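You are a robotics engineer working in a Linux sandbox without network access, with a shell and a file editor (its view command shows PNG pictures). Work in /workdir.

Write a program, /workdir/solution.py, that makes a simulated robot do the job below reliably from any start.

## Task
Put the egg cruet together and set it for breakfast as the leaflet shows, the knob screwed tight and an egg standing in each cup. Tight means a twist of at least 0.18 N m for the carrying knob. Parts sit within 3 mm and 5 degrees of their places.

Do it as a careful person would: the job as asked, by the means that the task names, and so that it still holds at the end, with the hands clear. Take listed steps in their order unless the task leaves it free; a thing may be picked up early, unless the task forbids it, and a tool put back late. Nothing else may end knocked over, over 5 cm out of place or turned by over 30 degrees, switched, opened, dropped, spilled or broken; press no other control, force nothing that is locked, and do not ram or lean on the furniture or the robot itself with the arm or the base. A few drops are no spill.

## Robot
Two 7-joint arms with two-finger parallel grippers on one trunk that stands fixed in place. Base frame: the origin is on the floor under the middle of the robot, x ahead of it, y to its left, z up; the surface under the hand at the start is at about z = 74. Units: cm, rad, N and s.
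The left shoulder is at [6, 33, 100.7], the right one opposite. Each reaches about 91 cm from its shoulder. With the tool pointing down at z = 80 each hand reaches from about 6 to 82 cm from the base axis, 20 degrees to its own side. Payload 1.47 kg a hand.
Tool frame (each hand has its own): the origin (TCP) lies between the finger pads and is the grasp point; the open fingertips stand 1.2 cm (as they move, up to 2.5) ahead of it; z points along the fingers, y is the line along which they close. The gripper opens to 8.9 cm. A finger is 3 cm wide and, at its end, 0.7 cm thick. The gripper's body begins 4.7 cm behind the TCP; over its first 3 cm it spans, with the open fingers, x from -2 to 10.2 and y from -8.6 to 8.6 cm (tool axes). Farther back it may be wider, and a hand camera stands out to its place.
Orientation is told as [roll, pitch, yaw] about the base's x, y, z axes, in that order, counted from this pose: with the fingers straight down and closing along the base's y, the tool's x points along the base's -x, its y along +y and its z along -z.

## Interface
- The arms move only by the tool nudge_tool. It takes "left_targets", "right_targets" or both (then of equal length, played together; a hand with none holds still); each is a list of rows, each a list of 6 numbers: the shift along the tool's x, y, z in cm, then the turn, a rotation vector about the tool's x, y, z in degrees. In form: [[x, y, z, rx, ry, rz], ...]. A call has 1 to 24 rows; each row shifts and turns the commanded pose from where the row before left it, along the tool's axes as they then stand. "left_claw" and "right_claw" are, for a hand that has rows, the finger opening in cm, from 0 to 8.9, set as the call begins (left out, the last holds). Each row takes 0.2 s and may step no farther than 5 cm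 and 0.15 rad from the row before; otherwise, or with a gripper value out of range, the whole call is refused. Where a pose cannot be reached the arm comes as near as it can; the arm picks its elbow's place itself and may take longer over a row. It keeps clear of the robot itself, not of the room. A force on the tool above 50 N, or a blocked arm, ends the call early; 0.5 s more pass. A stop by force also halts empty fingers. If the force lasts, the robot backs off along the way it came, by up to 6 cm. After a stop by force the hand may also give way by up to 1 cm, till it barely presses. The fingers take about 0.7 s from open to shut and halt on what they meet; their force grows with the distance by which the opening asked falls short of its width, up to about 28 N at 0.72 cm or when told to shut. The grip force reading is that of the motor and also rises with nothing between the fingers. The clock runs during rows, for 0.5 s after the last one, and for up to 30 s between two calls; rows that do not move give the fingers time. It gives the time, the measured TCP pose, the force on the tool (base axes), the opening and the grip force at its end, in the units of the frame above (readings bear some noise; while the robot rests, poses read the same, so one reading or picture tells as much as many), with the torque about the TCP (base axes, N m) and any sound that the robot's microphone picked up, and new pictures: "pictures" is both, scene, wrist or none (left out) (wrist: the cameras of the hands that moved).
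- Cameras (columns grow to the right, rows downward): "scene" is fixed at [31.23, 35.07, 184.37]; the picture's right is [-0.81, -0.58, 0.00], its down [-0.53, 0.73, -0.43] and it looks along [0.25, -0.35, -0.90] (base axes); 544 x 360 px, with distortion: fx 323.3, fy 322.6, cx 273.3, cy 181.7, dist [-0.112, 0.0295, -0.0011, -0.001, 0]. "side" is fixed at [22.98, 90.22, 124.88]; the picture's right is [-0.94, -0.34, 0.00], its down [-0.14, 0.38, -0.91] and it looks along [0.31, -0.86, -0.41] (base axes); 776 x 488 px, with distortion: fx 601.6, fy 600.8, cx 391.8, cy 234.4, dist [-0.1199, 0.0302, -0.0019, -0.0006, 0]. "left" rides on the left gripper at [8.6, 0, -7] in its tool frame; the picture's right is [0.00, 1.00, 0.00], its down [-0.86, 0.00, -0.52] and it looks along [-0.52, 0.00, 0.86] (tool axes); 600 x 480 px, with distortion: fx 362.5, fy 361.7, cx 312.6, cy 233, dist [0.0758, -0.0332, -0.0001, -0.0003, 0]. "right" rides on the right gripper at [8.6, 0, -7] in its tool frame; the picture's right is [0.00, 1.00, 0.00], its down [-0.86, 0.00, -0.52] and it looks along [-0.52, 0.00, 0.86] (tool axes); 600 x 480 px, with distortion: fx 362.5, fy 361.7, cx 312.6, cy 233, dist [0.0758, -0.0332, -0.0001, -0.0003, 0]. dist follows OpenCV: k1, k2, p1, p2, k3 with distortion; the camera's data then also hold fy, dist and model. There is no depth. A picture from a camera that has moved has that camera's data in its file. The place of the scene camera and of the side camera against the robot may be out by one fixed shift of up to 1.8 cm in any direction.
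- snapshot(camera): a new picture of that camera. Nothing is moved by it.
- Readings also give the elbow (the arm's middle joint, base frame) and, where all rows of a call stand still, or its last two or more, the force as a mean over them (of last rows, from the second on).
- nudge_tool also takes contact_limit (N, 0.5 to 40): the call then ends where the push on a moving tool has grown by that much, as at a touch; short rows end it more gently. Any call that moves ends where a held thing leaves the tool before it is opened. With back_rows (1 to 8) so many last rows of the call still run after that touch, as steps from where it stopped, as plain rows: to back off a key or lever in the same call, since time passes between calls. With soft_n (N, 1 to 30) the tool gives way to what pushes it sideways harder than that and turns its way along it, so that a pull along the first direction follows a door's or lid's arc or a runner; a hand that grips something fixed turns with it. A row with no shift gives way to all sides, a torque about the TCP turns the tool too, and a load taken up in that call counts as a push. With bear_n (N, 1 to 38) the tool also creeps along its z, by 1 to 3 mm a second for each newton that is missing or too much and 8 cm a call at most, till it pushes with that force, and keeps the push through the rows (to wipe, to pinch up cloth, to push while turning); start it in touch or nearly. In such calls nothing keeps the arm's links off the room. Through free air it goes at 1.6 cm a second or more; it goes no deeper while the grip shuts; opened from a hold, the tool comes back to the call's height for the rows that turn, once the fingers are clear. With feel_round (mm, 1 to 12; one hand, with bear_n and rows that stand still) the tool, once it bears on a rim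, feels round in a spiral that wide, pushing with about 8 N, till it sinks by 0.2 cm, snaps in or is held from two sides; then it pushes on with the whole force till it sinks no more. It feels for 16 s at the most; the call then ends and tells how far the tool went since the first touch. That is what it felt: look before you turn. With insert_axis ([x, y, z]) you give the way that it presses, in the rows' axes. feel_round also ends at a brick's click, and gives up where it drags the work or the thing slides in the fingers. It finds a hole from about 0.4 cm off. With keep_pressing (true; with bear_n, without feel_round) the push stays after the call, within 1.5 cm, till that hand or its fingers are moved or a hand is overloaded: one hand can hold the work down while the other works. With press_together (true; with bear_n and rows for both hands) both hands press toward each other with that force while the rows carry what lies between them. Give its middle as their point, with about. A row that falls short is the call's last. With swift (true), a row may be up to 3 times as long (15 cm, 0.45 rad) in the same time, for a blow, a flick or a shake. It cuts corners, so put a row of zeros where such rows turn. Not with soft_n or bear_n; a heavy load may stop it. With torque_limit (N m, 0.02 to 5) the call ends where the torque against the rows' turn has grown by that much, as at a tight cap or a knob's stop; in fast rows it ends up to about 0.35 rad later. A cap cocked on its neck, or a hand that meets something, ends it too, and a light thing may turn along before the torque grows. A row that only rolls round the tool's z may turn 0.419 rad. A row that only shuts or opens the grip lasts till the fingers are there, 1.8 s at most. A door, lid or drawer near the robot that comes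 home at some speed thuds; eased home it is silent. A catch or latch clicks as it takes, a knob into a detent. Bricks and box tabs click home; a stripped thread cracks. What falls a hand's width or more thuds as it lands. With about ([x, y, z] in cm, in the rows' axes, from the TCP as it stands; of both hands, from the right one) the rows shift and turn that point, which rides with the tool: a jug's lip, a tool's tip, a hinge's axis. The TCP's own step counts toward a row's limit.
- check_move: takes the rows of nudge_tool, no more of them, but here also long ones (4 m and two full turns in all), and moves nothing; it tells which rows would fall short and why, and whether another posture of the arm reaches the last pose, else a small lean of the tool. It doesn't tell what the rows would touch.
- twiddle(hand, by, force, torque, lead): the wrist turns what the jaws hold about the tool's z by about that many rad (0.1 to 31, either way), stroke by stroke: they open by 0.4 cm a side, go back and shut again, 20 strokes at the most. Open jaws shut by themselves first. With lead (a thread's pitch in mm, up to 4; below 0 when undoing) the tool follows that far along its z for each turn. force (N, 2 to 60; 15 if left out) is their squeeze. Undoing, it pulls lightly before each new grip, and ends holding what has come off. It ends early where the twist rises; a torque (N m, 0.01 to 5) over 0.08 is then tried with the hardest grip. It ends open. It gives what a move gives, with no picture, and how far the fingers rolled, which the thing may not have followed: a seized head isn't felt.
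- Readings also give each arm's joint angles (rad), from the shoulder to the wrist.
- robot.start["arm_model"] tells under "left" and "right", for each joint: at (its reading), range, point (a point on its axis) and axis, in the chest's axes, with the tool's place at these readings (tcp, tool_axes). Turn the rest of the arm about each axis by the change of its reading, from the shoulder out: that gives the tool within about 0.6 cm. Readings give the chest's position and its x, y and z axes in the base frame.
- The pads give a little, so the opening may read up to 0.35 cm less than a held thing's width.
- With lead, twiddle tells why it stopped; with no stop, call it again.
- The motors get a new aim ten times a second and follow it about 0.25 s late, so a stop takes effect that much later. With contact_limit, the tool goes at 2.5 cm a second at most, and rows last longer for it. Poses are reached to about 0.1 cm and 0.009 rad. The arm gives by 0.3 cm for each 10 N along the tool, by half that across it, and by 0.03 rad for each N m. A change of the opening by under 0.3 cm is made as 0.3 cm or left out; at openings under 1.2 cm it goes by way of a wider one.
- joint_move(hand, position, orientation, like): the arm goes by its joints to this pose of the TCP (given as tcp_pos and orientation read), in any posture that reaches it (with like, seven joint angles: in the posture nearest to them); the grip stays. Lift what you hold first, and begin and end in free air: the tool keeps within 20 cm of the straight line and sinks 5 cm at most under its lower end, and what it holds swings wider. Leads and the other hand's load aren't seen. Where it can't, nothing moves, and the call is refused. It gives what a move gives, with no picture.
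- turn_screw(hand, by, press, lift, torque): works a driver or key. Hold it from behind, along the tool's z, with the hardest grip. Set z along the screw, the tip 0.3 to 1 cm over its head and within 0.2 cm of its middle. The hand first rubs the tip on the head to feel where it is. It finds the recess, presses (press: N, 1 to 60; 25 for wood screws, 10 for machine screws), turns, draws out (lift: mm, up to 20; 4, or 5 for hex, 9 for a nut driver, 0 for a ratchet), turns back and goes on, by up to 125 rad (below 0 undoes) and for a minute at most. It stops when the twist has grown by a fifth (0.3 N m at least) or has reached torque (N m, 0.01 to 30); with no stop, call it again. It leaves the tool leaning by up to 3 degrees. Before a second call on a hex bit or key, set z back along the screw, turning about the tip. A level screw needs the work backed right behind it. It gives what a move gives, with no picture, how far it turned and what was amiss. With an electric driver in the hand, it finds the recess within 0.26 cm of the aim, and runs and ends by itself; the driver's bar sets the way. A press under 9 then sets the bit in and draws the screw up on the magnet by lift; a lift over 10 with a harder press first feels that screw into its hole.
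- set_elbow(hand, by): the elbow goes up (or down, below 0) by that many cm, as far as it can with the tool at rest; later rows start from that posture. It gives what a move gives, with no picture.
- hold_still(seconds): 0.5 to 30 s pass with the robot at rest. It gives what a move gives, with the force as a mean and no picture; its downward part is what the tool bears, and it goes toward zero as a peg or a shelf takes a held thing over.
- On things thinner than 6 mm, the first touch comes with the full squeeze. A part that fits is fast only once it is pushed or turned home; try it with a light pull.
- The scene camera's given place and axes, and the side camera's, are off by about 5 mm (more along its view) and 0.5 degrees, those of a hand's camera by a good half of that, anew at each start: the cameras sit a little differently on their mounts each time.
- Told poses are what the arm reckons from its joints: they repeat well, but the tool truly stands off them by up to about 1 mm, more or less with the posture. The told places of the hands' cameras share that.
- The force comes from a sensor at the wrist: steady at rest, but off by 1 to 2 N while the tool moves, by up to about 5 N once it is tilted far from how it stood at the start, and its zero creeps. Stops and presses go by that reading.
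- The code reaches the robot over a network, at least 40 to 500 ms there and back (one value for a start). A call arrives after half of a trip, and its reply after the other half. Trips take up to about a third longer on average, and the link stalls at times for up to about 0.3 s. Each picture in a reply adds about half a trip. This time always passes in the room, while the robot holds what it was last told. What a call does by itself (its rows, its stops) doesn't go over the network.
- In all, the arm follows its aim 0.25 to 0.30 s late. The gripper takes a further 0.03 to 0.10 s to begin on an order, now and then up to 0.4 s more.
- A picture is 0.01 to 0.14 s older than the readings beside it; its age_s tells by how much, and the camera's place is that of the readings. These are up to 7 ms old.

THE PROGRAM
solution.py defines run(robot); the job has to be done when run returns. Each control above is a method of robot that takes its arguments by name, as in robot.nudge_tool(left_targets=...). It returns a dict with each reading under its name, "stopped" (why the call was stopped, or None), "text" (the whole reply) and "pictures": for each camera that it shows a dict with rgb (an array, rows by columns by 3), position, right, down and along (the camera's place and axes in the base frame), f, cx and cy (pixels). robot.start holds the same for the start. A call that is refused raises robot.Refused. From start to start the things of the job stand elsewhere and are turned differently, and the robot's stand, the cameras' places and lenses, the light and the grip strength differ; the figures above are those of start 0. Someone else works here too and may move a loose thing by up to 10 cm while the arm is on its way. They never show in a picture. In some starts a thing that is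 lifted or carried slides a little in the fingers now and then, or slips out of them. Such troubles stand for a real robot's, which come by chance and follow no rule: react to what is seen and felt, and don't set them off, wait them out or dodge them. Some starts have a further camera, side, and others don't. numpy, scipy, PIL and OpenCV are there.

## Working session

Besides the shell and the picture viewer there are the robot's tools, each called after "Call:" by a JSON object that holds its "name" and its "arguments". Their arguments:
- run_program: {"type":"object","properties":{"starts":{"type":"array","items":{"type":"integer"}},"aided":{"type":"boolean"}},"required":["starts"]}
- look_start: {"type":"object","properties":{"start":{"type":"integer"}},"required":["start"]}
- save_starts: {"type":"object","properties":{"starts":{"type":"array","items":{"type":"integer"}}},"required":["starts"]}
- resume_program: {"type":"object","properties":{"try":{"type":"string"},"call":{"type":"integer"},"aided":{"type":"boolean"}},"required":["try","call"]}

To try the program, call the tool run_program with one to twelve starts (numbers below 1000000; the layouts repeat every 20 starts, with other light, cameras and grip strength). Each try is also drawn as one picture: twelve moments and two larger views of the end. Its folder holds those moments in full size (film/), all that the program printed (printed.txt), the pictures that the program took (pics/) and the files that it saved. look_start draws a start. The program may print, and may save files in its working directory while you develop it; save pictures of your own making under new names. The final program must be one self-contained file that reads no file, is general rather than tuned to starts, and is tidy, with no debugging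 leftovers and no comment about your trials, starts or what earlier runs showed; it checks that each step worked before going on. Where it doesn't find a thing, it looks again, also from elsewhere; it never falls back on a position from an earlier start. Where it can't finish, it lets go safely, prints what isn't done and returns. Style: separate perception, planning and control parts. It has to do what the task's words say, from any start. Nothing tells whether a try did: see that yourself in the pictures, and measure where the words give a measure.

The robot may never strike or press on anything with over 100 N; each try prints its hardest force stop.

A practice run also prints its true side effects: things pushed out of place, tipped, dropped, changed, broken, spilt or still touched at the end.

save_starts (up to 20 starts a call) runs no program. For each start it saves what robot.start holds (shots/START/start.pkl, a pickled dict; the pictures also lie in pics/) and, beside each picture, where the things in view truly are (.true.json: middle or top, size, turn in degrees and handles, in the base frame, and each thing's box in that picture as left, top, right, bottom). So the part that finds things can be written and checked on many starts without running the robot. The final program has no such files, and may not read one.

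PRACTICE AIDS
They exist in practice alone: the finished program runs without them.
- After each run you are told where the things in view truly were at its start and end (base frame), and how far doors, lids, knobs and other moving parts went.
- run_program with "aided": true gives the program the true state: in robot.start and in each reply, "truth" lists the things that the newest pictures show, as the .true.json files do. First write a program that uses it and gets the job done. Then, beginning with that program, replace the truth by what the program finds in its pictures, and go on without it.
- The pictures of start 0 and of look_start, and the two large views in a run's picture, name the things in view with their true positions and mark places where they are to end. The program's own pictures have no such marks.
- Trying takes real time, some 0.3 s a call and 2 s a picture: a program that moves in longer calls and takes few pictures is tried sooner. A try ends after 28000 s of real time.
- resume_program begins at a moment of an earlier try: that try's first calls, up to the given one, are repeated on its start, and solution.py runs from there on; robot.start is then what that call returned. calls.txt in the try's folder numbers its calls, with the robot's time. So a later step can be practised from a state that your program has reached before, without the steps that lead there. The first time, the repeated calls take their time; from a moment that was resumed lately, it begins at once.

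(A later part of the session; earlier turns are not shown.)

```bash
cd /workdir; cat src/30_view.py src/32_fit.py src/36_held.py
```

```text
# ======================================================================================
# Perception
# ======================================================================================

DIRECTIONS = 8


def ramp(values, low, high):
    return np.clip((values - low) / (high - low), 0, 1)


class View:
    """An undistorted picture, the pose of its camera and what is known to block its sight."""

    def __init__(self, picture, mount=np.eye(4), offset=np.zeros(3)):
        axes = np.column_stack([picture["right"], picture["down"], picture["along"]])
        self.told = frame(Rotation.from_matrix(axes).as_matrix(), picture["position"] + offset)
        self.pose = self.told @ mount
        self.focal = np.array([picture["f"], picture.get("fy", picture["f"])])
        self.centre = np.array([picture["cx"], picture["cy"]])
        lens = np.array([[self.focal[0], 0, self.centre[0]], [0, self.focal[1], self.centre[1]], [0, 0, 1]])
        raw = np.asarray(picture["rgb"], np.float32)
        self.size = np.array(raw.shape[1::-1])
        maps = cv2.initUndistortRectifyMap(lens, np.array(picture.get("dist", np.zeros(5))), None, lens,
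                                           tuple(self.size), cv2.CV_32FC1)
        self.image = cv2.GaussianBlur(cv2.remap(raw, *maps, cv2.INTER_CUBIC, borderMode=cv2.BORDER_REPLICATE),
                                      (0, 0), 0.8)
        self.valid = np.all([(m > 3) & (m < limit - 4) for m, limit in zip(maps, self.size)], 0)
        self.valid[[0, -1]] = self.valid[:, [0, -1]] = False
        self.hand = NOTHING

    @property
    def eye(self):
        return self.pose[:3, 3]

    def project(self, points):
        """Pixels and depths of world points."""
        local = (points - self.eye) @ self.pose[:3, :3]
        depth = np.maximum(local[..., 2], 1e-3)
        return local[..., :2] / depth[..., None] * self.focal + self.centre, depth

    def pixel_size(self, point):
        return np.linalg.norm(point - self.eye) / self.focal[0]

    def lookup(self, image, pixels):
        columns, rows = np.moveaxis(np.clip(np.rint(pixels), 0, self.size - 1).astype(int), -1, 0)
        return image[rows, columns]

    def sees(self, points, blockers=NOTHING):
        pixels, depth = self.project(points)
        return (depth > 1) & self.lookup(self.valid, pixels) & ~(self.hand + blockers).block(points, self.eye)

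    @cached_property
    def grain(self):
        """Per pixel, the direction across the edge as a doubled-angle phasor as long as the contrast."""
        dx, dy = (cv2.Sobel(self.image, cv2.CV_32F, *order, scale=1 / 8) for order in ((1, 0), (0, 1)))
        real, imaginary = (cv2.blur(cv2.transform(part, np.full((1, 3), 1 / 3, np.float32)), (3, 3))
                           for part in (dx * dx - dy * dy, 2 * dx * dy))
        return ((real + 1j * imaginary) / np.maximum(np.hypot(real, imaginary), 1e-6) ** 0.5).astype(np.complex64)

    @cached_property
    def cues(self):
        """Maps, from 0 to 255, of edges in each direction and of each paint."""
        contrast, bearing = np.abs(self.grain) ** 2, np.angle(self.grain)
        strength = contrast / (contrast + 10)
        edges = [strength * ramp(np.cos(bearing - np.float32(2 * np.pi * k / DIRECTIONS)), 0.45, 0.9)
                 for k in range(DIRECTIONS)]
        edges = [cv2.blur(cv2.dilate(edge, np.ones((3, 3))), (3, 3)) for edge in edges]
        return (255 * np.array(edges + self.paints()) * self.valid).astype(np.uint8)

    @cached_property
    def white(self):
        """The colour that pale grey things have in this picture."""
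        sample = self.image[::6, ::6].reshape(-1, 3) + 1
        neutral = sample[sample.max(1) < 1.5 * sample.min(1)]
        return np.median(neutral[neutral.sum(1) >= np.percentile(neutral.sum(1), 70)], axis=0)

    def paints(self):
        red, green, blue = np.moveaxis((self.image + 4) / (self.white + 4), 2, 0)
        warmth, redness, light = np.log(red / blue), np.log(red / green), (red + green + blue) / 3
        plain = 1 - ramp(np.abs(warmth), 0.3, 0.5)
        maps = {"tan": ramp(warmth, 0.35, 0.6) * ramp(redness, 0.12, 0.22),
                "brown": ramp(warmth, 0.3, 0.55) * ramp(redness, 0.25, 0.4),
                "yellow": ramp(np.log(green / blue), 0.4, 0.7) * (1 - ramp(redness, 0.25, 0.35)),
                "blue": ramp(-warmth, 0.3, 0.6),
                "white": plain * ramp(light, 0.25, 0.5),
                "dark": plain * (1 - ramp(light, 0.5, 0.7)),
                "plain": plain}
        return [maps[name] for name in PAINTS]

    def hints(self, points, paints):
        """Whether there are edges among the points, in several directions, and one of the paints."""
        columns, rows = np.rint(self.project(points)[0]).clip(0, self.size - 1).astype(int).T
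        cues = self.cues[:, rows, columns] > 128
        return cues[:DIRECTIONS].any(1).sum() > 3 and cues[DIRECTIONS + paints].any()

    def find_edges(self, pixels, normals, reach):
        """For each pixel, the offset along its normal to the likeliest edge, and how surely it is one."""
        offsets = np.arange(-reach - 1, reach + 1.01, 0.5)
        line = pixels[:, None] + offsets[:, None] * normals[:, None]
        aside = normals[:, None, ::-1] * [1.5, -1.5]
        profile = sum(cv2.remap(self.image, (line + k * aside).astype(np.float32), None, cv2.INTER_LINEAR,
                                borderMode=cv2.BORDER_REPLICATE) for k in (-1, 0, 1)) / 3
        contrast = np.linalg.norm(profile[:, 2:] - profile[:, :-2], axis=2) / np.sqrt(3)
        before, middle, after = contrast[:, :-2], contrast[:, 1:-1], contrast[:, 2:]
        offsets = offsets[2:-2]
        merit = np.sqrt(middle) * np.exp(-0.7 * (offsets / reach) ** 2) * (middle >= before) * (middle > after)
        rows, best = np.arange(len(pixels)), merit.argmax(1)
        before, middle, after = before[rows, best], middle[rows, best], after[rows, best]
        between = np.clip(0.25 * (before - after) / np.minimum(before - 2 * middle + after, -1e-6), -0.5, 0.5)
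        found = offsets[best] + between
        grain = self.lookup(self.grain, pixels + found[:, None] * normals)
        agreement = np.cos(np.angle(grain) - 2 * np.arctan2(normals[:, 1], normals[:, 0]))
        return found, middle ** 2 / (middle ** 2 + 6) * ramp(agreement, 0.3, 0.85) * (merit.max(1) > 0)


@dataclass
class Trace:
    """A model's visible edge points in one view, set against the edges of the picture."""
    points: np.ndarray
    normals: np.ndarray
    gradients: np.ndarray
    offsets: np.ndarray
    lengths: np.ndarray
    sureness: np.ndarray
    in_sight: float

    def jacobian(self, pivot):
        """How the offsets answer to a shift and to a turn about the pivot."""
        return np.hstack([self.gradients, np.cross(self.points - pivot, self.gradients)])


def trace(model, pose, view, blockers, reach, drift=(0, 0)):
    points, tangents, shows = (part[0] for part in model.edges(place(inverse(pose), view.eye)[None]))
    points, tangents = place(pose, points[shows]), tangents[shows] @ pose[:3, :3].T
    clear = view.sees(points, blockers)
    if clear.sum() < 8:
        return None
    points, tangents = points[clear], tangents[clear]
    pixels, depth = view.project(points)
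    along = view.project(points + 0.01 * tangents)[0] - pixels
    normals = unit(along[:, ::-1] * [1, -1])
    gradients = np.column_stack([normals * view.focal, -((pixels - view.centre) * normals).sum(1)])
    offsets, sureness = view.find_edges(pixels + drift, normals, reach)
    lengths = np.minimum(np.linalg.norm(along, axis=1) * depth / (0.01 * view.focal[0]), 1)
    return Trace(points, normals, gradients / depth[:, None] @ view.pose[:3, :3].T,
                 offsets, lengths, sureness, clear.mean())


def robust_step(jacobian, offsets, weights, prior, excess, reach):
    """Least squares that gives up on stray edges; prior is an information matrix, excess the way from its mean."""
    step = np.zeros(jacobian.shape[1])
    for scale in np.geomspace(reach, max(0.3 * reach, 0.9), 5):
        trust = 0.5 * weights / (1 + ((offsets - jacobian @ step) / scale) ** 2) ** 2
        step = np.linalg.solve(jacobian.T @ (jacobian * trust[:, None]) + prior,
                               jacobian.T @ (trust * offsets) - prior @ excess)
    return step


@dataclass
class Fit:
    """A pose with the share of its outline that lies on edges and of its paint that is right.

    Sight counts the views that had it in sight, each by the share of the outline it could see.
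    """
    pose: np.ndarray
    outline: float = 0.0
    paint: float = 0.0
    sight: float = 0.0

    @property
    def quality(self):
        return self.outline * (0.3 + 0.7 * self.paint) * min(1.0, 0.5 + self.sight)


FREE = (1.0, 1.0, 1.0, 0.3, 0.3, 0.3)
LEVEL = (1.0, 1.0, 0.05, 0.002, 0.002, 0.1)
SQUARE = (1.0, 1.0, 0.01, 0.002, 0.002, 0.1)
NUDGED = (0.15, 0.15, 0.005, 5e-4, 5e-4, 3e-3)
SLIDING = (0.3, 0.3, 0.005, 5e-4, 5e-4, 0.03)


def fit(model, pose, views, blockers=NOTHING, spread=FREE, axes=np.eye(3), reaches=(6, 4, 3, 2)):
    """Pull a pose onto the edges in the views; spread says how far it may go, along and about the axes.

    Each view but the last may be a pixel or so off, so the result agrees best with the last one.
    """
    slack = np.repeat([1.2] * (len(views) - 1) + [0.3], 2)
    prior = np.diag(np.concatenate([np.zeros(6), slack ** -2]))
    basis = np.kron(np.eye(2), axes)
    prior[:6, :6] = basis @ np.diag(np.array(spread) ** -2.0) @ basis.T
    excess = np.zeros(len(prior))
    for reach in reaches:
        pivot = model.centre(pose)
        traces = {k: t for k, view in enumerate(views)
                  if (t := trace(model, pose, view, blockers, reach, excess[6 + 2 * k:8 + 2 * k]))}
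        if not traces:
            return Fit(pose)
        jacobian = np.vstack([np.hstack([t.jacobian(pivot), np.kron(np.eye(len(views))[k], t.normals)])
                              for k, t in traces.items()])
        offsets, lengths, sureness = (np.concatenate([getattr(t, name) for t in traces.values()])
                                      for name in ("offsets", "lengths", "sureness"))
        step = robust_step(jacobian, offsets, lengths * sureness, prior, excess, reach)
        excess += step
        pose = moved(pose, step[:6], pivot)
    on_edge = sureness * np.exp(-0.5 * ((offsets - jacobian @ step) / 1.1) ** 2)
    return Fit(pose, np.average(on_edge, weights=lengths), paint_agreement(model, pose, views, blockers),
               sum(t.in_sight for t in traces.values()))


def paint_agreement(model, pose, views, blockers):
    values = []
    for view in views:
        spots, paints, facing = model.paint(place(inverse(pose), view.eye)[None])
        spots = place(pose, spots)
        shows = facing[0] & view.sees(spots, blockers)
        columns, rows = np.rint(view.project(spots[shows])[0]).clip(0, view.size - 1).astype(int).T
        values += list(view.cues[DIRECTIONS + paints[shows], rows, columns] / 255)
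    return np.mean(values) if values else 0.5


def lightness(pose, views, blockers):
    """How light a pot's body is against the pale things round it."""
    values = []
    for view in views:
        spots, _, facing = POT.paint(place(inverse(pose), view.eye)[None])
        spots = place(pose, spots[facing[0] & (spots[:, 2] < 4)])
        pixels = view.project(spots[view.sees(spots, blockers)])[0]
        values += list((view.lookup(view.image, pixels) / view.white).mean(1))
    return np.median(values) if values else np.nan


def spread_picks(weights, count):
    """For each row of weights, so many indices spread evenly over its weight."""
    sums = np.cumsum(weights + 1e-9, axis=1)
    marks = (np.arange(count) + 0.5) / count * sums[:, -1:]
    return (sums[:, None] < marks[..., None]).sum(2)


def match(model, poses, shifts, view, edge_count=48, paint_count=12):
    """How much the view looks like the model at each pose (rows) moved by each shift (columns)."""
    eyes = place(inverse(poses), view.eye - shifts.mean(0))
    points, tangents, shows = model.edges(eyes)
    lengths = np.linalg.norm(np.cross(tangents, unit(eyes[:, None] - points)), axis=2)
    picks = spread_picks(shows * lengths, edge_count)[..., None]
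    points, tangents = np.take_along_axis(points, picks, 1), np.take_along_axis(tangents, picks, 1)
    central = shift(*shifts.mean(0)) @ poses
    along = view.project(place(central, points + 0.01 * tangents))[0] - view.project(place(central, points))[0]
    directions = np.rint(np.arctan2(-along[..., 0], along[..., 1]) * DIRECTIONS / np.pi).astype(int) % DIRECTIONS
    spots, paints, facing = model.paint(eyes)
    picks = spread_picks(facing, paint_count)
    channels = np.concatenate([directions, DIRECTIONS + paints[picks]], 1).astype(np.int32)
    lens = view.pose[:3, :3] @ np.array([[view.focal[0], 0, 0], [0, view.focal[1], 0], [*(view.centre + 0.5), 1]])
    rays = ((place(poses, np.concatenate([points, spots[picks]], 1)) - view.eye) @ lens).astype(np.float32)
    steps = (shifts @ lens).astype(np.float32)
    depth = np.maximum(rays[..., 2:] + steps[:, 2], 1)
    columns, rows = (((rays[..., k:k + 1] + steps[:, k]) / depth).clip(0, int(view.size[k]) - 1).astype(np.int32)
                     for k in (0, 1))
    values = view.cues.ravel().take((channels[..., None] * int(view.size[1]) + rows) * int(view.size[0]) + columns)
    return values[:, :edge_count].mean(1) / 255 * (0.3 + 0.7 * values[:, edge_count:].mean(1) / 255)


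def best_matches(model, poses, shifts, views, count, apart=1.0):
    """The best scores over all views with their poses; each differs from the better ones in place or direction."""
    centres = model.centre(poses).mean(0) + shifts
    total, weight = np.zeros((len(poses), len(shifts))), np.full(len(shifts), 0.15)
    for view in views:
        sees = view.sees(centres) if model.height else np.ones(len(shifts), bool)
        if sees.any():
            total[:, sees] += match(model, poses, shifts[sees], view)
            weight += sees
    scores, found = total / weight, []
    for _ in range(count):
        row, column = np.unravel_index(scores.argmax(), scores.shape)
        if scores[row, column] <= 0:
            break
        found.append((scores[row, column], shift(*shifts[column]) @ poses[row]))
        alike = angle(poses[:, :3, 2], poses[row, :3, 2]) < 40
        scores[np.ix_(alike, np.linalg.norm(shifts - shifts[column], axis=1) <= apart)] = 0
    return found


def calibrate(views, base):
    """The correction to a hand camera's told mount, and the base's pose, from views of the base."""
    spread = np.concatenate([[1, 1, 0.15, 0.002, 0.002, 0.1], [0.4] * 3, [0.007] * 3, [0.8] * 2 * len(views)])
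    excess, mount = np.zeros(len(spread)), np.eye(4)
    sights = [fit(BASE, pose, [view], POST.at(pose), LEVEL[:2] + (0.5,) + LEVEL[3:]) for view in views
              for _, pose in best_matches(BASE, base[None], lattice(span(1.6, 0.1), span(1.6, 0.1)), [view], 1)]
    targets = []
    for view, sight in zip(views, sights):
        found = trace(BASE, sight.pose, view, POST.at(sight.pose), 2) if sight.quality > 0.35 else None
        if found:
            pixels = view.project(found.points)[0] + found.offsets[:, None] * found.normals
            targets.append((view, place(inverse(sight.pose), found.points), pixels, found))
    for reach in (30, 8, 3, 2) if targets else ():
        rows, offsets = [], []
        for k, (view, local, pixels, found) in enumerate(targets):
            view.pose = view.told @ mount
            camera = -found.jacobian(view.eye) @ np.kron(np.eye(2), view.pose[:3, :3])
            rows.append(np.hstack([found.jacobian(base[:3, 3]), camera, np.kron(np.eye(len(views))[k], found.normals)]))
            miss = pixels - view.project(place(base, local))[0] - excess[12 + 2 * k:14 + 2 * k]
            offsets.append((miss * found.normals).sum(1))
        weights = np.concatenate([found.sureness * found.lengths for *_, found in targets])
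        step = robust_step(np.vstack(rows), np.concatenate(offsets), weights, np.diag(spread ** -2), excess, reach)
        excess += step
        base, mount = moved(base, step[:6], base[:3, 3]), mount @ moved(np.eye(4), step[6:12], np.zeros(3))
    return mount, base, len(targets)


FIRM, GRIPPED = (1e-3,) * 3 + (1e-4,) * 3, (0.2, 0.05, 0.2, 0.04, 0.1, 0.04)


@dataclass
class Hold:
    """A part in a hand: its pose in the tool's frame, the opening, and how the hand's camera last made it out.

    The camera's fit has errors of its own, but they stay the same, so a change in it tells a slide.
    """
    part: Part
    pose: np.ndarray
    width: float
    seen: Fit = None

    def follow(self, view, tool, blockers):
        """Take a new view into account; tells whether the part could be made out in it."""
        model = self.part.model

        def sight(guess, spread=GRIPPED):
            found = fit(model, guess, [view], blockers, spread, tool[:3, :3], reaches=(8, 5, 3, 2))
            found.pose = model.aligned(inverse(tool) @ found.pose, self.pose)
            return found

        if self.seen is None:
            self.seen = sight(tool @ self.pose)
            return True
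        pads = shift(z=fingertip(self.width) - 1)
        swung = tool @ pads @ turn(Y, span(40, 5)) @ inverse(pads) @ self.seen.pose
        shifts = lattice(span(1.5, 0.15), (0,), span(1.5, 0.15)) @ tool[:3, :3].T
        guesses = [tool @ self.seen.pose] + [pose for _, pose in best_matches(model, swung, shifts, [view], 3, 0.3)]
        fits, still = [sight(guess) for guess in guesses], sight(guesses[0], FIRM)
        found = max(fits, key=lambda f: f.outline - model.deviation(f.pose, self.seen.pose) @ (0.08, 0, 0.004))
        slide = found.pose @ inverse(self.seen.pose)
        ends = place(self.pose, [0 * Z, model.height * Z])  #DBG
        dbg('follow', model.name, (place(slide, ends) - ends).ravel(), np.degrees(rotation_between(self.seen.pose, found.pose)), 'q %.2f %.2f still %.2f was %.2f' % (found.outline, found.sight, still.outline, self.seen.outline), 'SLID' * int(still.outline < 0.75 * found.outline))  #DBG
        if found.outline < 0.5 * self.seen.outline:
            return False
        if still.outline < 0.75 * found.outline:
            self.pose, self.seen = slide @ self.pose, found
        return True
```

```bash
cd /workdir; cat src/34_scene.py src/24_hand.py src/54_lookout.py
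```

```text
@dataclass(eq=False)
class Part:
    """A loose thing, with the views that show it where it is now and how well it fits them."""
    model: Model
    pose: np.ndarray
    views: list = field(default_factory=list)
    quality: float = 0.0

    @property
    def centre(self):
        return self.model.centre(self.pose)


STOCK = {BAR: 1, SPOON: 4, EGG: 4, CUP: 4, COLUMN: 1, POT: 2, KNOB: 1}
SURE, LIKELY, DOUBTFUL = 0.5, 0.38, 0.25


class Scene:
    """What is known of the table and of everything on it."""

    def __init__(self, views):
        self.trays, self.holders, self.parts, self.filled = [], [], [], {}
        self.furniture = NOTHING
        self.set_base(shift(61, 4, 74 + BASE_THICKNESS))
        self.base_seen = self.find_base(views)

    def find_base(self, views):
        """Look for the base before the robot; tells whether it was found."""
        guesses = self.base @ turn(Z, span(8, 4))
        fits = [fit(BASE, pose, [view], spread=LEVEL) for view in views for _, pose in
                best_matches(BASE, guesses, lattice(span(16, 0.3), span(20, 0.3)), [view], 1)]
        best = max(fits, key=lambda f: f.quality, default=Fit(self.base))
        if best.quality > SURE:
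            self.set_base(best.pose)
        return best.quality > SURE

    def set_base(self, pose):
        """The base stands near the table's middle."""
        self.base = pose
        self.table = shift(*pose[:3, 3]) @ shift(x=2, z=-BASE_THICKNESS)
        self.places = [step.at(pose) for step in LEAFLET_STEPS]

    def track_base(self, views):
        """The base isn't fixed: where the views show it well, take it to be there, with all that is on it."""
        blockers = self.obstacles()
        guesses = best_matches(BASE, self.base @ turn(Z, span(12, 1)), lattice(span(1.2, 0.1), span(1.2, 0.1)), views, 2, 0.3)
        found = max((fit(BASE, pose, views, blockers, SQUARE) for pose in [self.base] + [pose for _, pose in guesses]),
                    key=lambda f: f.outline)
        dbg('base', (found.pose - self.base)[:2, 3], np.degrees(rotation_between(self.base, found.pose))[2], 'q %.2f %.2f' % (found.outline, found.sight))  #DBG
        if found.outline > 0.7 and found.sight > 0.35:
            yaw = np.degrees(rotation_between(self.base, found.pose)[2])
            pose = shift(*(found.pose - self.base)[:2, 3]) @ self.base @ turn(Z, yaw)
            for thing in self.places + list(self.filled.values()):
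                thing.pose = pose @ inverse(self.base) @ thing.pose
            self.base = pose

    def drift(self, target, views, blockers=NOTHING):
        """The small shift of a place that the views tell from the thing that it is in."""
        host = next((host for host in self.filled if host.name == target.on), Place(BASE, self.base))
        part = self.filled.get(host, host)
        found = fit(host.model, part.pose, views, self.obstacles(part) + blockers, NUDGED, reaches=(5, 3, 2))
        dbg('drift', host.model.name, host.model.centre(found.pose) - host.model.centre(host.pose), 'q %.2f %.2f' % (found.outline, found.sight))  #DBG
        pose = found.pose if found.outline > SURE and found.sight > 0.1 else part.pose
        return host.model.aligned(pose, host.pose) @ inverse(host.pose)

    @property
    def level(self):
        return self.table[2, 3]

    @property
    def wall(self):
        """The y of the wall at the table's right edge."""
        return place(self.table, -60 * Y)[1]

    def flats(self):
        """The tops that things rest on."""
        return sum((TRAY.solids.at(tray) for tray in self.trays), TABLE.solids.at(self.table) + BASE_SLAB.at(self.base))

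    def obstacles(self, *without):
        return sum((part.model.solids.at(part.pose) for part in self.parts if part not in without),
                   self.furniture + WALLS.at(self.table) + POST.at(self.base))

    def blockers(self, part):
        """What may hide a part; the base hides what is in its seats."""
        return self.obstacles(part) + BASE_SLAB.at(self.base)

    def ground(self, points):
        """The height of the flat top under each point."""
        flats = self.flats()
        over = flats.distances(points * [1, 1, 0] + (self.level + 0.4) * Z) < 0
        return np.where(over, flats.poses[:, 2, 3:] + flats.halves[:, 2:], self.level).max(0)

    def seat_of(self, model, pose):
        """The leaflet's place or the holder that a part at this pose is in, or nearly, if there is one."""
        for seat in self.places + self.holders:
            way = model.centre(pose) - model.centre(seat.pose)
            if seat.model is model and np.hypot(*way[:2]) < 1.2 and -1 < way[2] < seat.depth + 1:
                return seat
        return None

    def vacant(self, holder, newcomer):
        middle = holder.model.centre(holder.pose)
        return all(np.hypot(*(part.centre - middle)[:2]) > 4.3 for part in self.parts if part is not newcomer)

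    # ---- the things that stay where they are ----

    def find_fixture(self, model, poses, shifts, views, spread=LEVEL):
        fits = [fit(model, pose, views, spread=spread) for _, pose in best_matches(model, poses, shifts, views, 3)]
        return max(fits, key=lambda f: f.quality, default=Fit(poses[0]))

    def find_table(self, views):
        found = self.find_fixture(TABLE, self.table[None], lattice((0,), span(5, 0.2)), views,
                                  (0.1, 1, 0.02, 1e-3, 1e-3, 1e-3))
        dbg('table', self.table[:3, 3], found.pose[:3, 3], found.outline, found.paint)  #DBG
        if found.outline > SURE:
            self.table = found.pose

    def find_fixtures(self, views):
        """The trays beside the base, and the leaflet and the tea box behind it."""
        x, y = self.base[:2, 3]
        for side in (1, -1):
            tray = self.find_fixture(TRAY, shift(x + 2, y + 28 * side, self.level) @ turn(Z, span(10, 2)),
                                     lattice(span(7, 0.4), span(7, 0.4)), views)
            if tray.quality > DOUBTFUL:
                self.trays.append(tray.pose)
                if side < 0:
                    self.furniture += TRAY_FITTINGS.at(tray.pose)
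                    self.holders = [holder.at(tray.pose) for holder in TRAY_HOLDERS]
        leaflet = self.find_fixture(LEAFLET, shift(x + 19, y, self.level + 0.1) @ turn(Z, span(10, 1.5)) @ LEAFLET_LEAN,
                                    lattice(span(6, 0.3), span(10, 0.4)), views)
        tea_box = self.find_fixture(TEA_BOX, shift(x + 28, y + 41, self.level) @ turn(Z, span(35, 5)),
                                    lattice(span(5, 0.4), span(10, 0.4)), views)
        dbg('teabox', (inverse(self.base) @ tea_box.pose)[:2, 3], np.degrees(np.arcsin(tea_box.pose[1, 0])), tea_box.outline, tea_box.paint)  #DBG
        self.furniture += LEAFLET.solids.at(leaflet.pose) + TEA_BOX.solids.at(tea_box.pose).grown(0.5)

    # ---- the parts ----

    def nearest_views(self, views, point, count=3):
        """The views that have the point best in sight, the best one last."""
        seeing = [view for view in views if view.sees(point + lattice(span(2, 2), span(2, 2))).any()]
        return sorted(seeing, key=lambda view: view.pixel_size(point) * (2 - view.sees(point[None])[0]))[:count][::-1]

    def settle(self, model, pose, views, blockers, reaches=(8, 6, 4, 3, 2)):
        """Fit a part; a thing with a flat foot that is nearly upright on a top or in its seat stands squarely there."""
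        found = fit(model, pose, views, blockers, reaches=reaches)
        if model.reversible and found.pose[2, 2] < 0:
            found.pose = found.pose @ model.twins[-1]
        centre, seat = model.centre(found.pose), self.seat_of(model, found.pose)
        floors = [self.ground(centre[None])[0]] + ([seat.pose[2, 3]] if seat else [])
        upright = swing(found.pose[:3, 2], Z)[:3, :3] @ found.pose[:3, :3]
        squares = [fit(model, frame(upright, (*centre[:2], floor)), views, blockers, SQUARE, reaches=(6, 4, 3, 2))
                   for floor in floors if model.stands and angle(found.pose[:3, 2], Z) < 7
                   and abs(centre[2] - model.height / 2 - floor) < 0.7]
        square = max(squares, key=lambda f: f.quality, default=Fit(pose))
        return square if squares and square.quality > found.quality - 0.07 else found

    def plausible(self, model, pose):
        """Whether a part at this pose is low enough to be supported and is not inside anything."""
        centre, surface = model.centre(pose), place(pose, model.hull[::23])
        if self.seat_of(model, pose):
            return all(np.linalg.norm(part.centre - centre) > 1.5 for part in self.parts if part.model is model)
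        inside = self.obstacles().distances(centre + 0.6 * (surface - centre)).min(0) < -0.1
        return -0.7 < (surface[:, 2] - self.ground(surface)).min() < 8 and inside.mean() < 0.3

    def locate(self, part, views):
        """Fit a part anew near where it was; tells whether the views show it there."""
        model, blockers = part.model, self.blockers(part)
        guesses = [part.pose] + [part.pose @ shift(z=model.height) @ turn(Y, 180)] * (model in (EGG, POT))
        swivels = shift(*part.centre) @ turn(Z, span(20, 10)) @ shift(*-part.centre) @ part.pose
        guesses += [pose for _, pose in best_matches(model, swivels, lattice(span(2, 0.2), span(2, 0.2), span(0.5, 0.5)),
                                                     views, 2, apart=0.5)]
        found = max((self.settle(model, guess, views, blockers) for guess in guesses), key=lambda f: f.quality)
        dbg('locate', model.name, show(model, found.pose), 'q %.2f %.2f %.1f' % (found.outline, found.paint, found.sight), err(model, found.pose))  #DBG
        if found.quality > LIKELY:
            part.pose, part.views, part.quality = model.levelled(found.pose), views, found.quality
        return found.quality > LIKELY

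    def confirm(self, part, views):
        """Whether the views show a part just where it is taken to be."""
        near = self.nearest_views(views, part.centre, 4)
        found = fit(part.model, part.pose, near, self.blockers(part), reaches=(4, 3, 2)) if near else Fit(part.pose)
        dbg('confirm', part.model.name, '%.2f' % found.quality, part.model.deviation(found.pose, part.pose))  #DBG
        return found.quality > LIKELY and (part.model.deviation(found.pose, part.pose) < (0.35, 8, 40)).all()

    def search(self, model, views, tilts):
        """Sightings of a model on the flat tops, in holders and in the leaflet's places."""
        poses = model.resting(tilts, 7.5 if model in (BAR, SPOON) else 15)
        paints = np.unique(np.concatenate(model.spots)[:, 6]).astype(int)
        tile, blockers, candidates = lattice(span(3.6, 0.4), span(3.6, 0.4)), self.blockers(None), []
        for corner in lattice(span(38, 7.6), span(53, 7.6)):
            shifts = (self.table[:3, 3] + corner + tile) * [1, 1, 0]
            shifts[:, 2] = self.ground(shifts)
            shifts = shifts[blockers.distances(shifts + 2.2 * Z).min(0) > -0.3]
            near = self.nearest_views(views, shifts.mean(0) + 2 * Z) if len(shifts) else []
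            if any(view.hints(shifts + 1.5 * Z, paints) for view in near):
                candidates += best_matches(model, poses, shifts, near, 3)
        candidates.sort(key=lambda c: -c[0])
        guesses = [pose for score, pose in candidates if score > 0.45 * candidates[0][0]]
        on_base = [BASE_SLAB.at(self.base).distances(model.centre(pose))[0, 0] < 3.2 for pose in guesses]
        guesses = [pose for pose, on in zip(guesses, on_base) if on][:4] \
            + [pose for pose, on in zip(guesses, on_base) if not on][:36]
        for seat in self.holders + self.places:
            if seat.model is model:
                near = self.nearest_views(views, model.centre(seat.pose))
                guesses += [pose for score, pose in best_matches(model, seat.pose[None], tile / 4.5, near, 1) if score > 0.15]
        sightings = []
        for pose in guesses:
            near = self.nearest_views(views, model.centre(pose), 4)
            found = self.settle(model, pose, near, blockers) if near else Fit(pose)
            if found.quality > DOUBTFUL and self.plausible(model, found.pose):
                sightings.append(Part(model, model.levelled(found.pose), near, found.quality))
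        return sightings

    def missing(self, model):
        return STOCK[model] - sum(part.model is model for part in self.parts)

    def adopt(self, sightings, least):
        for part in sorted(sightings, key=lambda part: -part.quality):
            if self.missing(part.model) and part.quality > least and self.plausible(part.model, part.pose):
                self.parts.append(part)
                dbg('found', part.model.name, show(part.model, part.pose), 'q %.2f' % part.quality, err(part.model, part.pose))  #DBG

    def find_parts(self, views):
        """Take up the missing parts that show clearly; gives the doubtful sightings of the rest, the best first."""
        sightings = []
        for tilts in (None, (30, 60, 120, 150)):
            for model in filter(self.missing, STOCK):
                sightings += self.search(model, views, tilts or model.rests)
                self.adopt(sightings, SURE)
        return sorted((part for part in sightings if self.missing(part.model)), key=lambda part: -part.quality)


CAMERA = frame(np.column_stack([Y, unit([-0.8551, 0, -0.5185]), unit([-0.5185, 0, 0.8551])]), (8.6, 0, -7))
FULL_OPENING = 8.9
WRIST_BEHIND, WRIST_ASIDE, ARM_LENGTH = 24.65, 7.6, 64.9


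def fingertip(width):
    """How far the fingertips stand ahead of the tool's origin; they swing on links."""
    return np.sqrt(5.5 ** 2 - (np.asarray(width) / 2 - 0.9) ** 2) - 3.0


# Spheres (x, y, z, radius) round the hand. A finger's are counted from the middle of its pad's tip.
FINGER_SPHERES = np.array([(x, 0.35, z, 0.37) for x in span(1.2, 0.6) for z in (-0.36, -0.85)]
                          + [(x, 0.65, z, 0.67) for x in span(0.9, 0.9) for z in (-1.6, -2.5, -3.4, -4.3)]
                          + [(0, y, z, 1.5) for y, z in ((0.8, -5.3), (1.9, -6.1), (3.0, -6.9), (4.0, -7.7))])
PALM_SPHERES = np.array([(0, y, -7.1, 2.6) for y in span(3.1, 1.55)]
                        + [(0, -2, -10, 3.7), (0, 2, -10, 3.7), (0, -0.8, -13.5, 4.4), (0, 0.8, -13.5, 4.4),
                           (0, 0, -17, 5), (0, 0, -21, 5), (0, -5.4, -16.7, 1.8), (-4.4, 0, -9.4, 2.2),
                           (-4.4, 0, -11.2, 2.2), (9.3, 0, -8.5, 2.6), (7, 0, -10.3, 1.3), (5, 0, -11.6, 1.3)])
HAND_RADII = np.concatenate([FINGER_SPHERES[:, 3], FINGER_SPHERES[:, 3], PALM_SPHERES[:, 3]])
# Spheres (link, x, outward, z, radius) round the arm, from its shoulder, with all joints at zero.
ARM_SPHERES = np.array([(1, 0, 0, 12, 5), (2, 0, 0, 20, 5), (2, 4, 0, 28, 5.5), (3, 5.25, 6.3, 29.3, 4.7),
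                        (3, 1, 6.3, 37, 4.7), (3, -2.5, 1, 42, 4.7), (4, -2.5, 0, 49, 4.5), (4, -2.5, 6, 56, 3.8),
                        (4, -2.5, 6, 63.55, 4.2), (5, -2.5, 0, 63.55, 4.5), (5, -10.1, 0, 62, 4.8)])


def hand_centres(widths):
    """The centres of the hand's spheres in the tool's frame, for one opening or many."""
    widths = np.asarray(widths, float)
    finger = FINGER_SPHERES[:, :3] + (np.multiply.outer(widths / 2, Y) + np.multiply.outer(fingertip(widths), Z))[..., None, :]
    palm = np.broadcast_to(PALM_SPHERES[:, :3], widths.shape + (len(PALM_SPHERES), 3))
    return np.concatenate([finger, finger * [1, -1, 1], palm], -2)


def finger_solids(width):
    """The fingers as they stand in their own camera's sight."""
    tip, pad = fingertip(width), width / 2
    finger = box((-1.7, 1.7), (pad - 0.1, pad + 1.45), (tip - 5, tip + 0.15)) \
        + box((-1.6, 1.6), (pad - 0.4, pad + 5.5), (tip - 9, tip - 3.8))
    return finger + finger.at(turn(Z, 180))


class Lookout:
    """Takes the hands' cameras to where they are needed and keeps the scene up to date."""

    def __init__(self, arms):
        self.arms, self.scene = arms, arms.scene

    def calibrate_camera(self, arm):
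        """Correct a camera's mount by views of the base, which the left one thereby also finds exactly."""
        scene, middle = self.scene, self.scene.base[:3, 3]
        way = middle - arm.body.shoulder
        bearing = np.degrees(np.arctan2(way[1], way[0]))
        poses = list(tool_pose(middle, bearing, 22) @ shift(z=-20) @ turn(Z, (-135, -45, 45, 135)))
        poses += [tool_pose(middle, bearing + side, 40) @ shift(z=-19) for side in (-55, 55)]
        views = self.arms.tour(arm, [(pose, None) for pose in poses])
        mount, base, used = calibrate(views, scene.base)
        dbg('calib', arm.hand, used, mount[:3, 3], np.degrees(Rotation.from_matrix(mount[:3, :3]).as_rotvec()), base[:3, 3], np.degrees(Rotation.from_matrix(base[:3, :3]).as_rotvec()))  #DBG
        if used < 3:
            raise Trouble("the base can't be seen well enough")
        if arm is self.arms.left:
            scene.set_base(base)
        correction = (scene.base - base)[:3, 3]
        arm.mount, arm.offset = mount, arm.offset + correction
        for view in views:
            view.pose = shift(*correction) @ view.told @ mount
        return [views[1], views[-1]]

    def survey(self, arm):
        """Pictures from above of the arm's half of the table."""
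        x, y = self.scene.base[:2, 3]
        eyes = [(x + dx, y + arm.body.side * dy, self.scene.level + 35)
                for dx, dy in ((10, 12), (10, 35), (-2, 43), (-2, 20), (-14, 14), (-14, 38))]
        axes = tool_pose((0, 0, 0), 0, 31) @ CAMERA
        return self.arms.tour(arm, [(pose, None) for pose in frame(axes[:3, :3], eyes) @ inverse(CAMERA)])

    def circle(self, arm):
        """Pictures of the cruet from round the arm's side of it."""
        middle = self.scene.base[:3, 3] + 4 * Z
        poses = [tool_pose(middle, -arm.body.side * bearing, tilt) @ shift(z=-19) @ turn(Z, spin)
                 for bearing, tilt, spin in ((10, 20, 180), (65, 25, 180), (65, 25, 90 * arm.body.side), (35, 15, 0))]
        return self.arms.tour(arm, [(pose, None) for pose in poses])

    def look_round(self):
        """Find the base, the furniture and the parts."""
        scene, views = self.scene, []
        if not scene.base_seen and not scene.find_base(self.survey(self.arms.left)):
            raise Trouble("the base isn't to be seen")
        for arm in self.arms:
            views += self.calibrate_camera(arm) + self.survey(arm)
        scene.find_table(views)
        scene.find_fixtures(views)
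        self.find_parts(views)

    def find_parts(self, views):
        """Find the missing parts in the views, and go close to what is doubtful."""
        scene, examined, sightings = self.scene, [], []
        for part in scene.find_parts(views):
            alike = [other for other in examined if other.model is part.model]
            if scene.missing(part.model) and scene.plausible(part.model, part.pose) and len(alike) < 5 \
                    and all(np.linalg.norm(part.centre - other.centre) > 2 for other in alike):
                examined.append(part)
                if self.inspect(part):
                    sightings.append(part)
                    scene.adopt(sightings, SURE)
        scene.adopt(sightings, LIKELY)

    def look_again(self, fixed):
        """Go over the whole table anew for all parts but the fixed ones."""
        dbg('LOOK AGAIN')  #DBG
        scene, views = self.scene, []
        for arm in sorted(self.arms, key=lambda arm: arm is not self.arms.busy):
            views += self.survey(arm) + self.circle(arm)[:2]
        doubtful = [part for part in scene.parts if part not in fixed and not scene.confirm(part, views)]
        gone = [part for part in doubtful if not self.inspect(part)]
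        dbg('gone', [(part.model.name, show(part.model, part.pose)) for part in gone])  #DBG
        scene.parts = [part for part in scene.parts if part not in gone]
        self.find_parts(views)

    def inspect(self, part):
        """Look at a part from close by and from two sides; tells whether it is still about where it was."""
        options = {arm: viewpoints(self.scene, arm.body, arm.joints, part) for arm in self.arms}
        for arm in sorted(self.arms, key=lambda arm: options[arm][1] - 2.5 * (arm is self.arms.busy)):
            views = self.arms.tour(arm, options[arm][0])
            if len(views) > 1:
                dump('inspect', views, self.scene, part)  #DBG
                return self.scene.locate(part, views)
        return False
```

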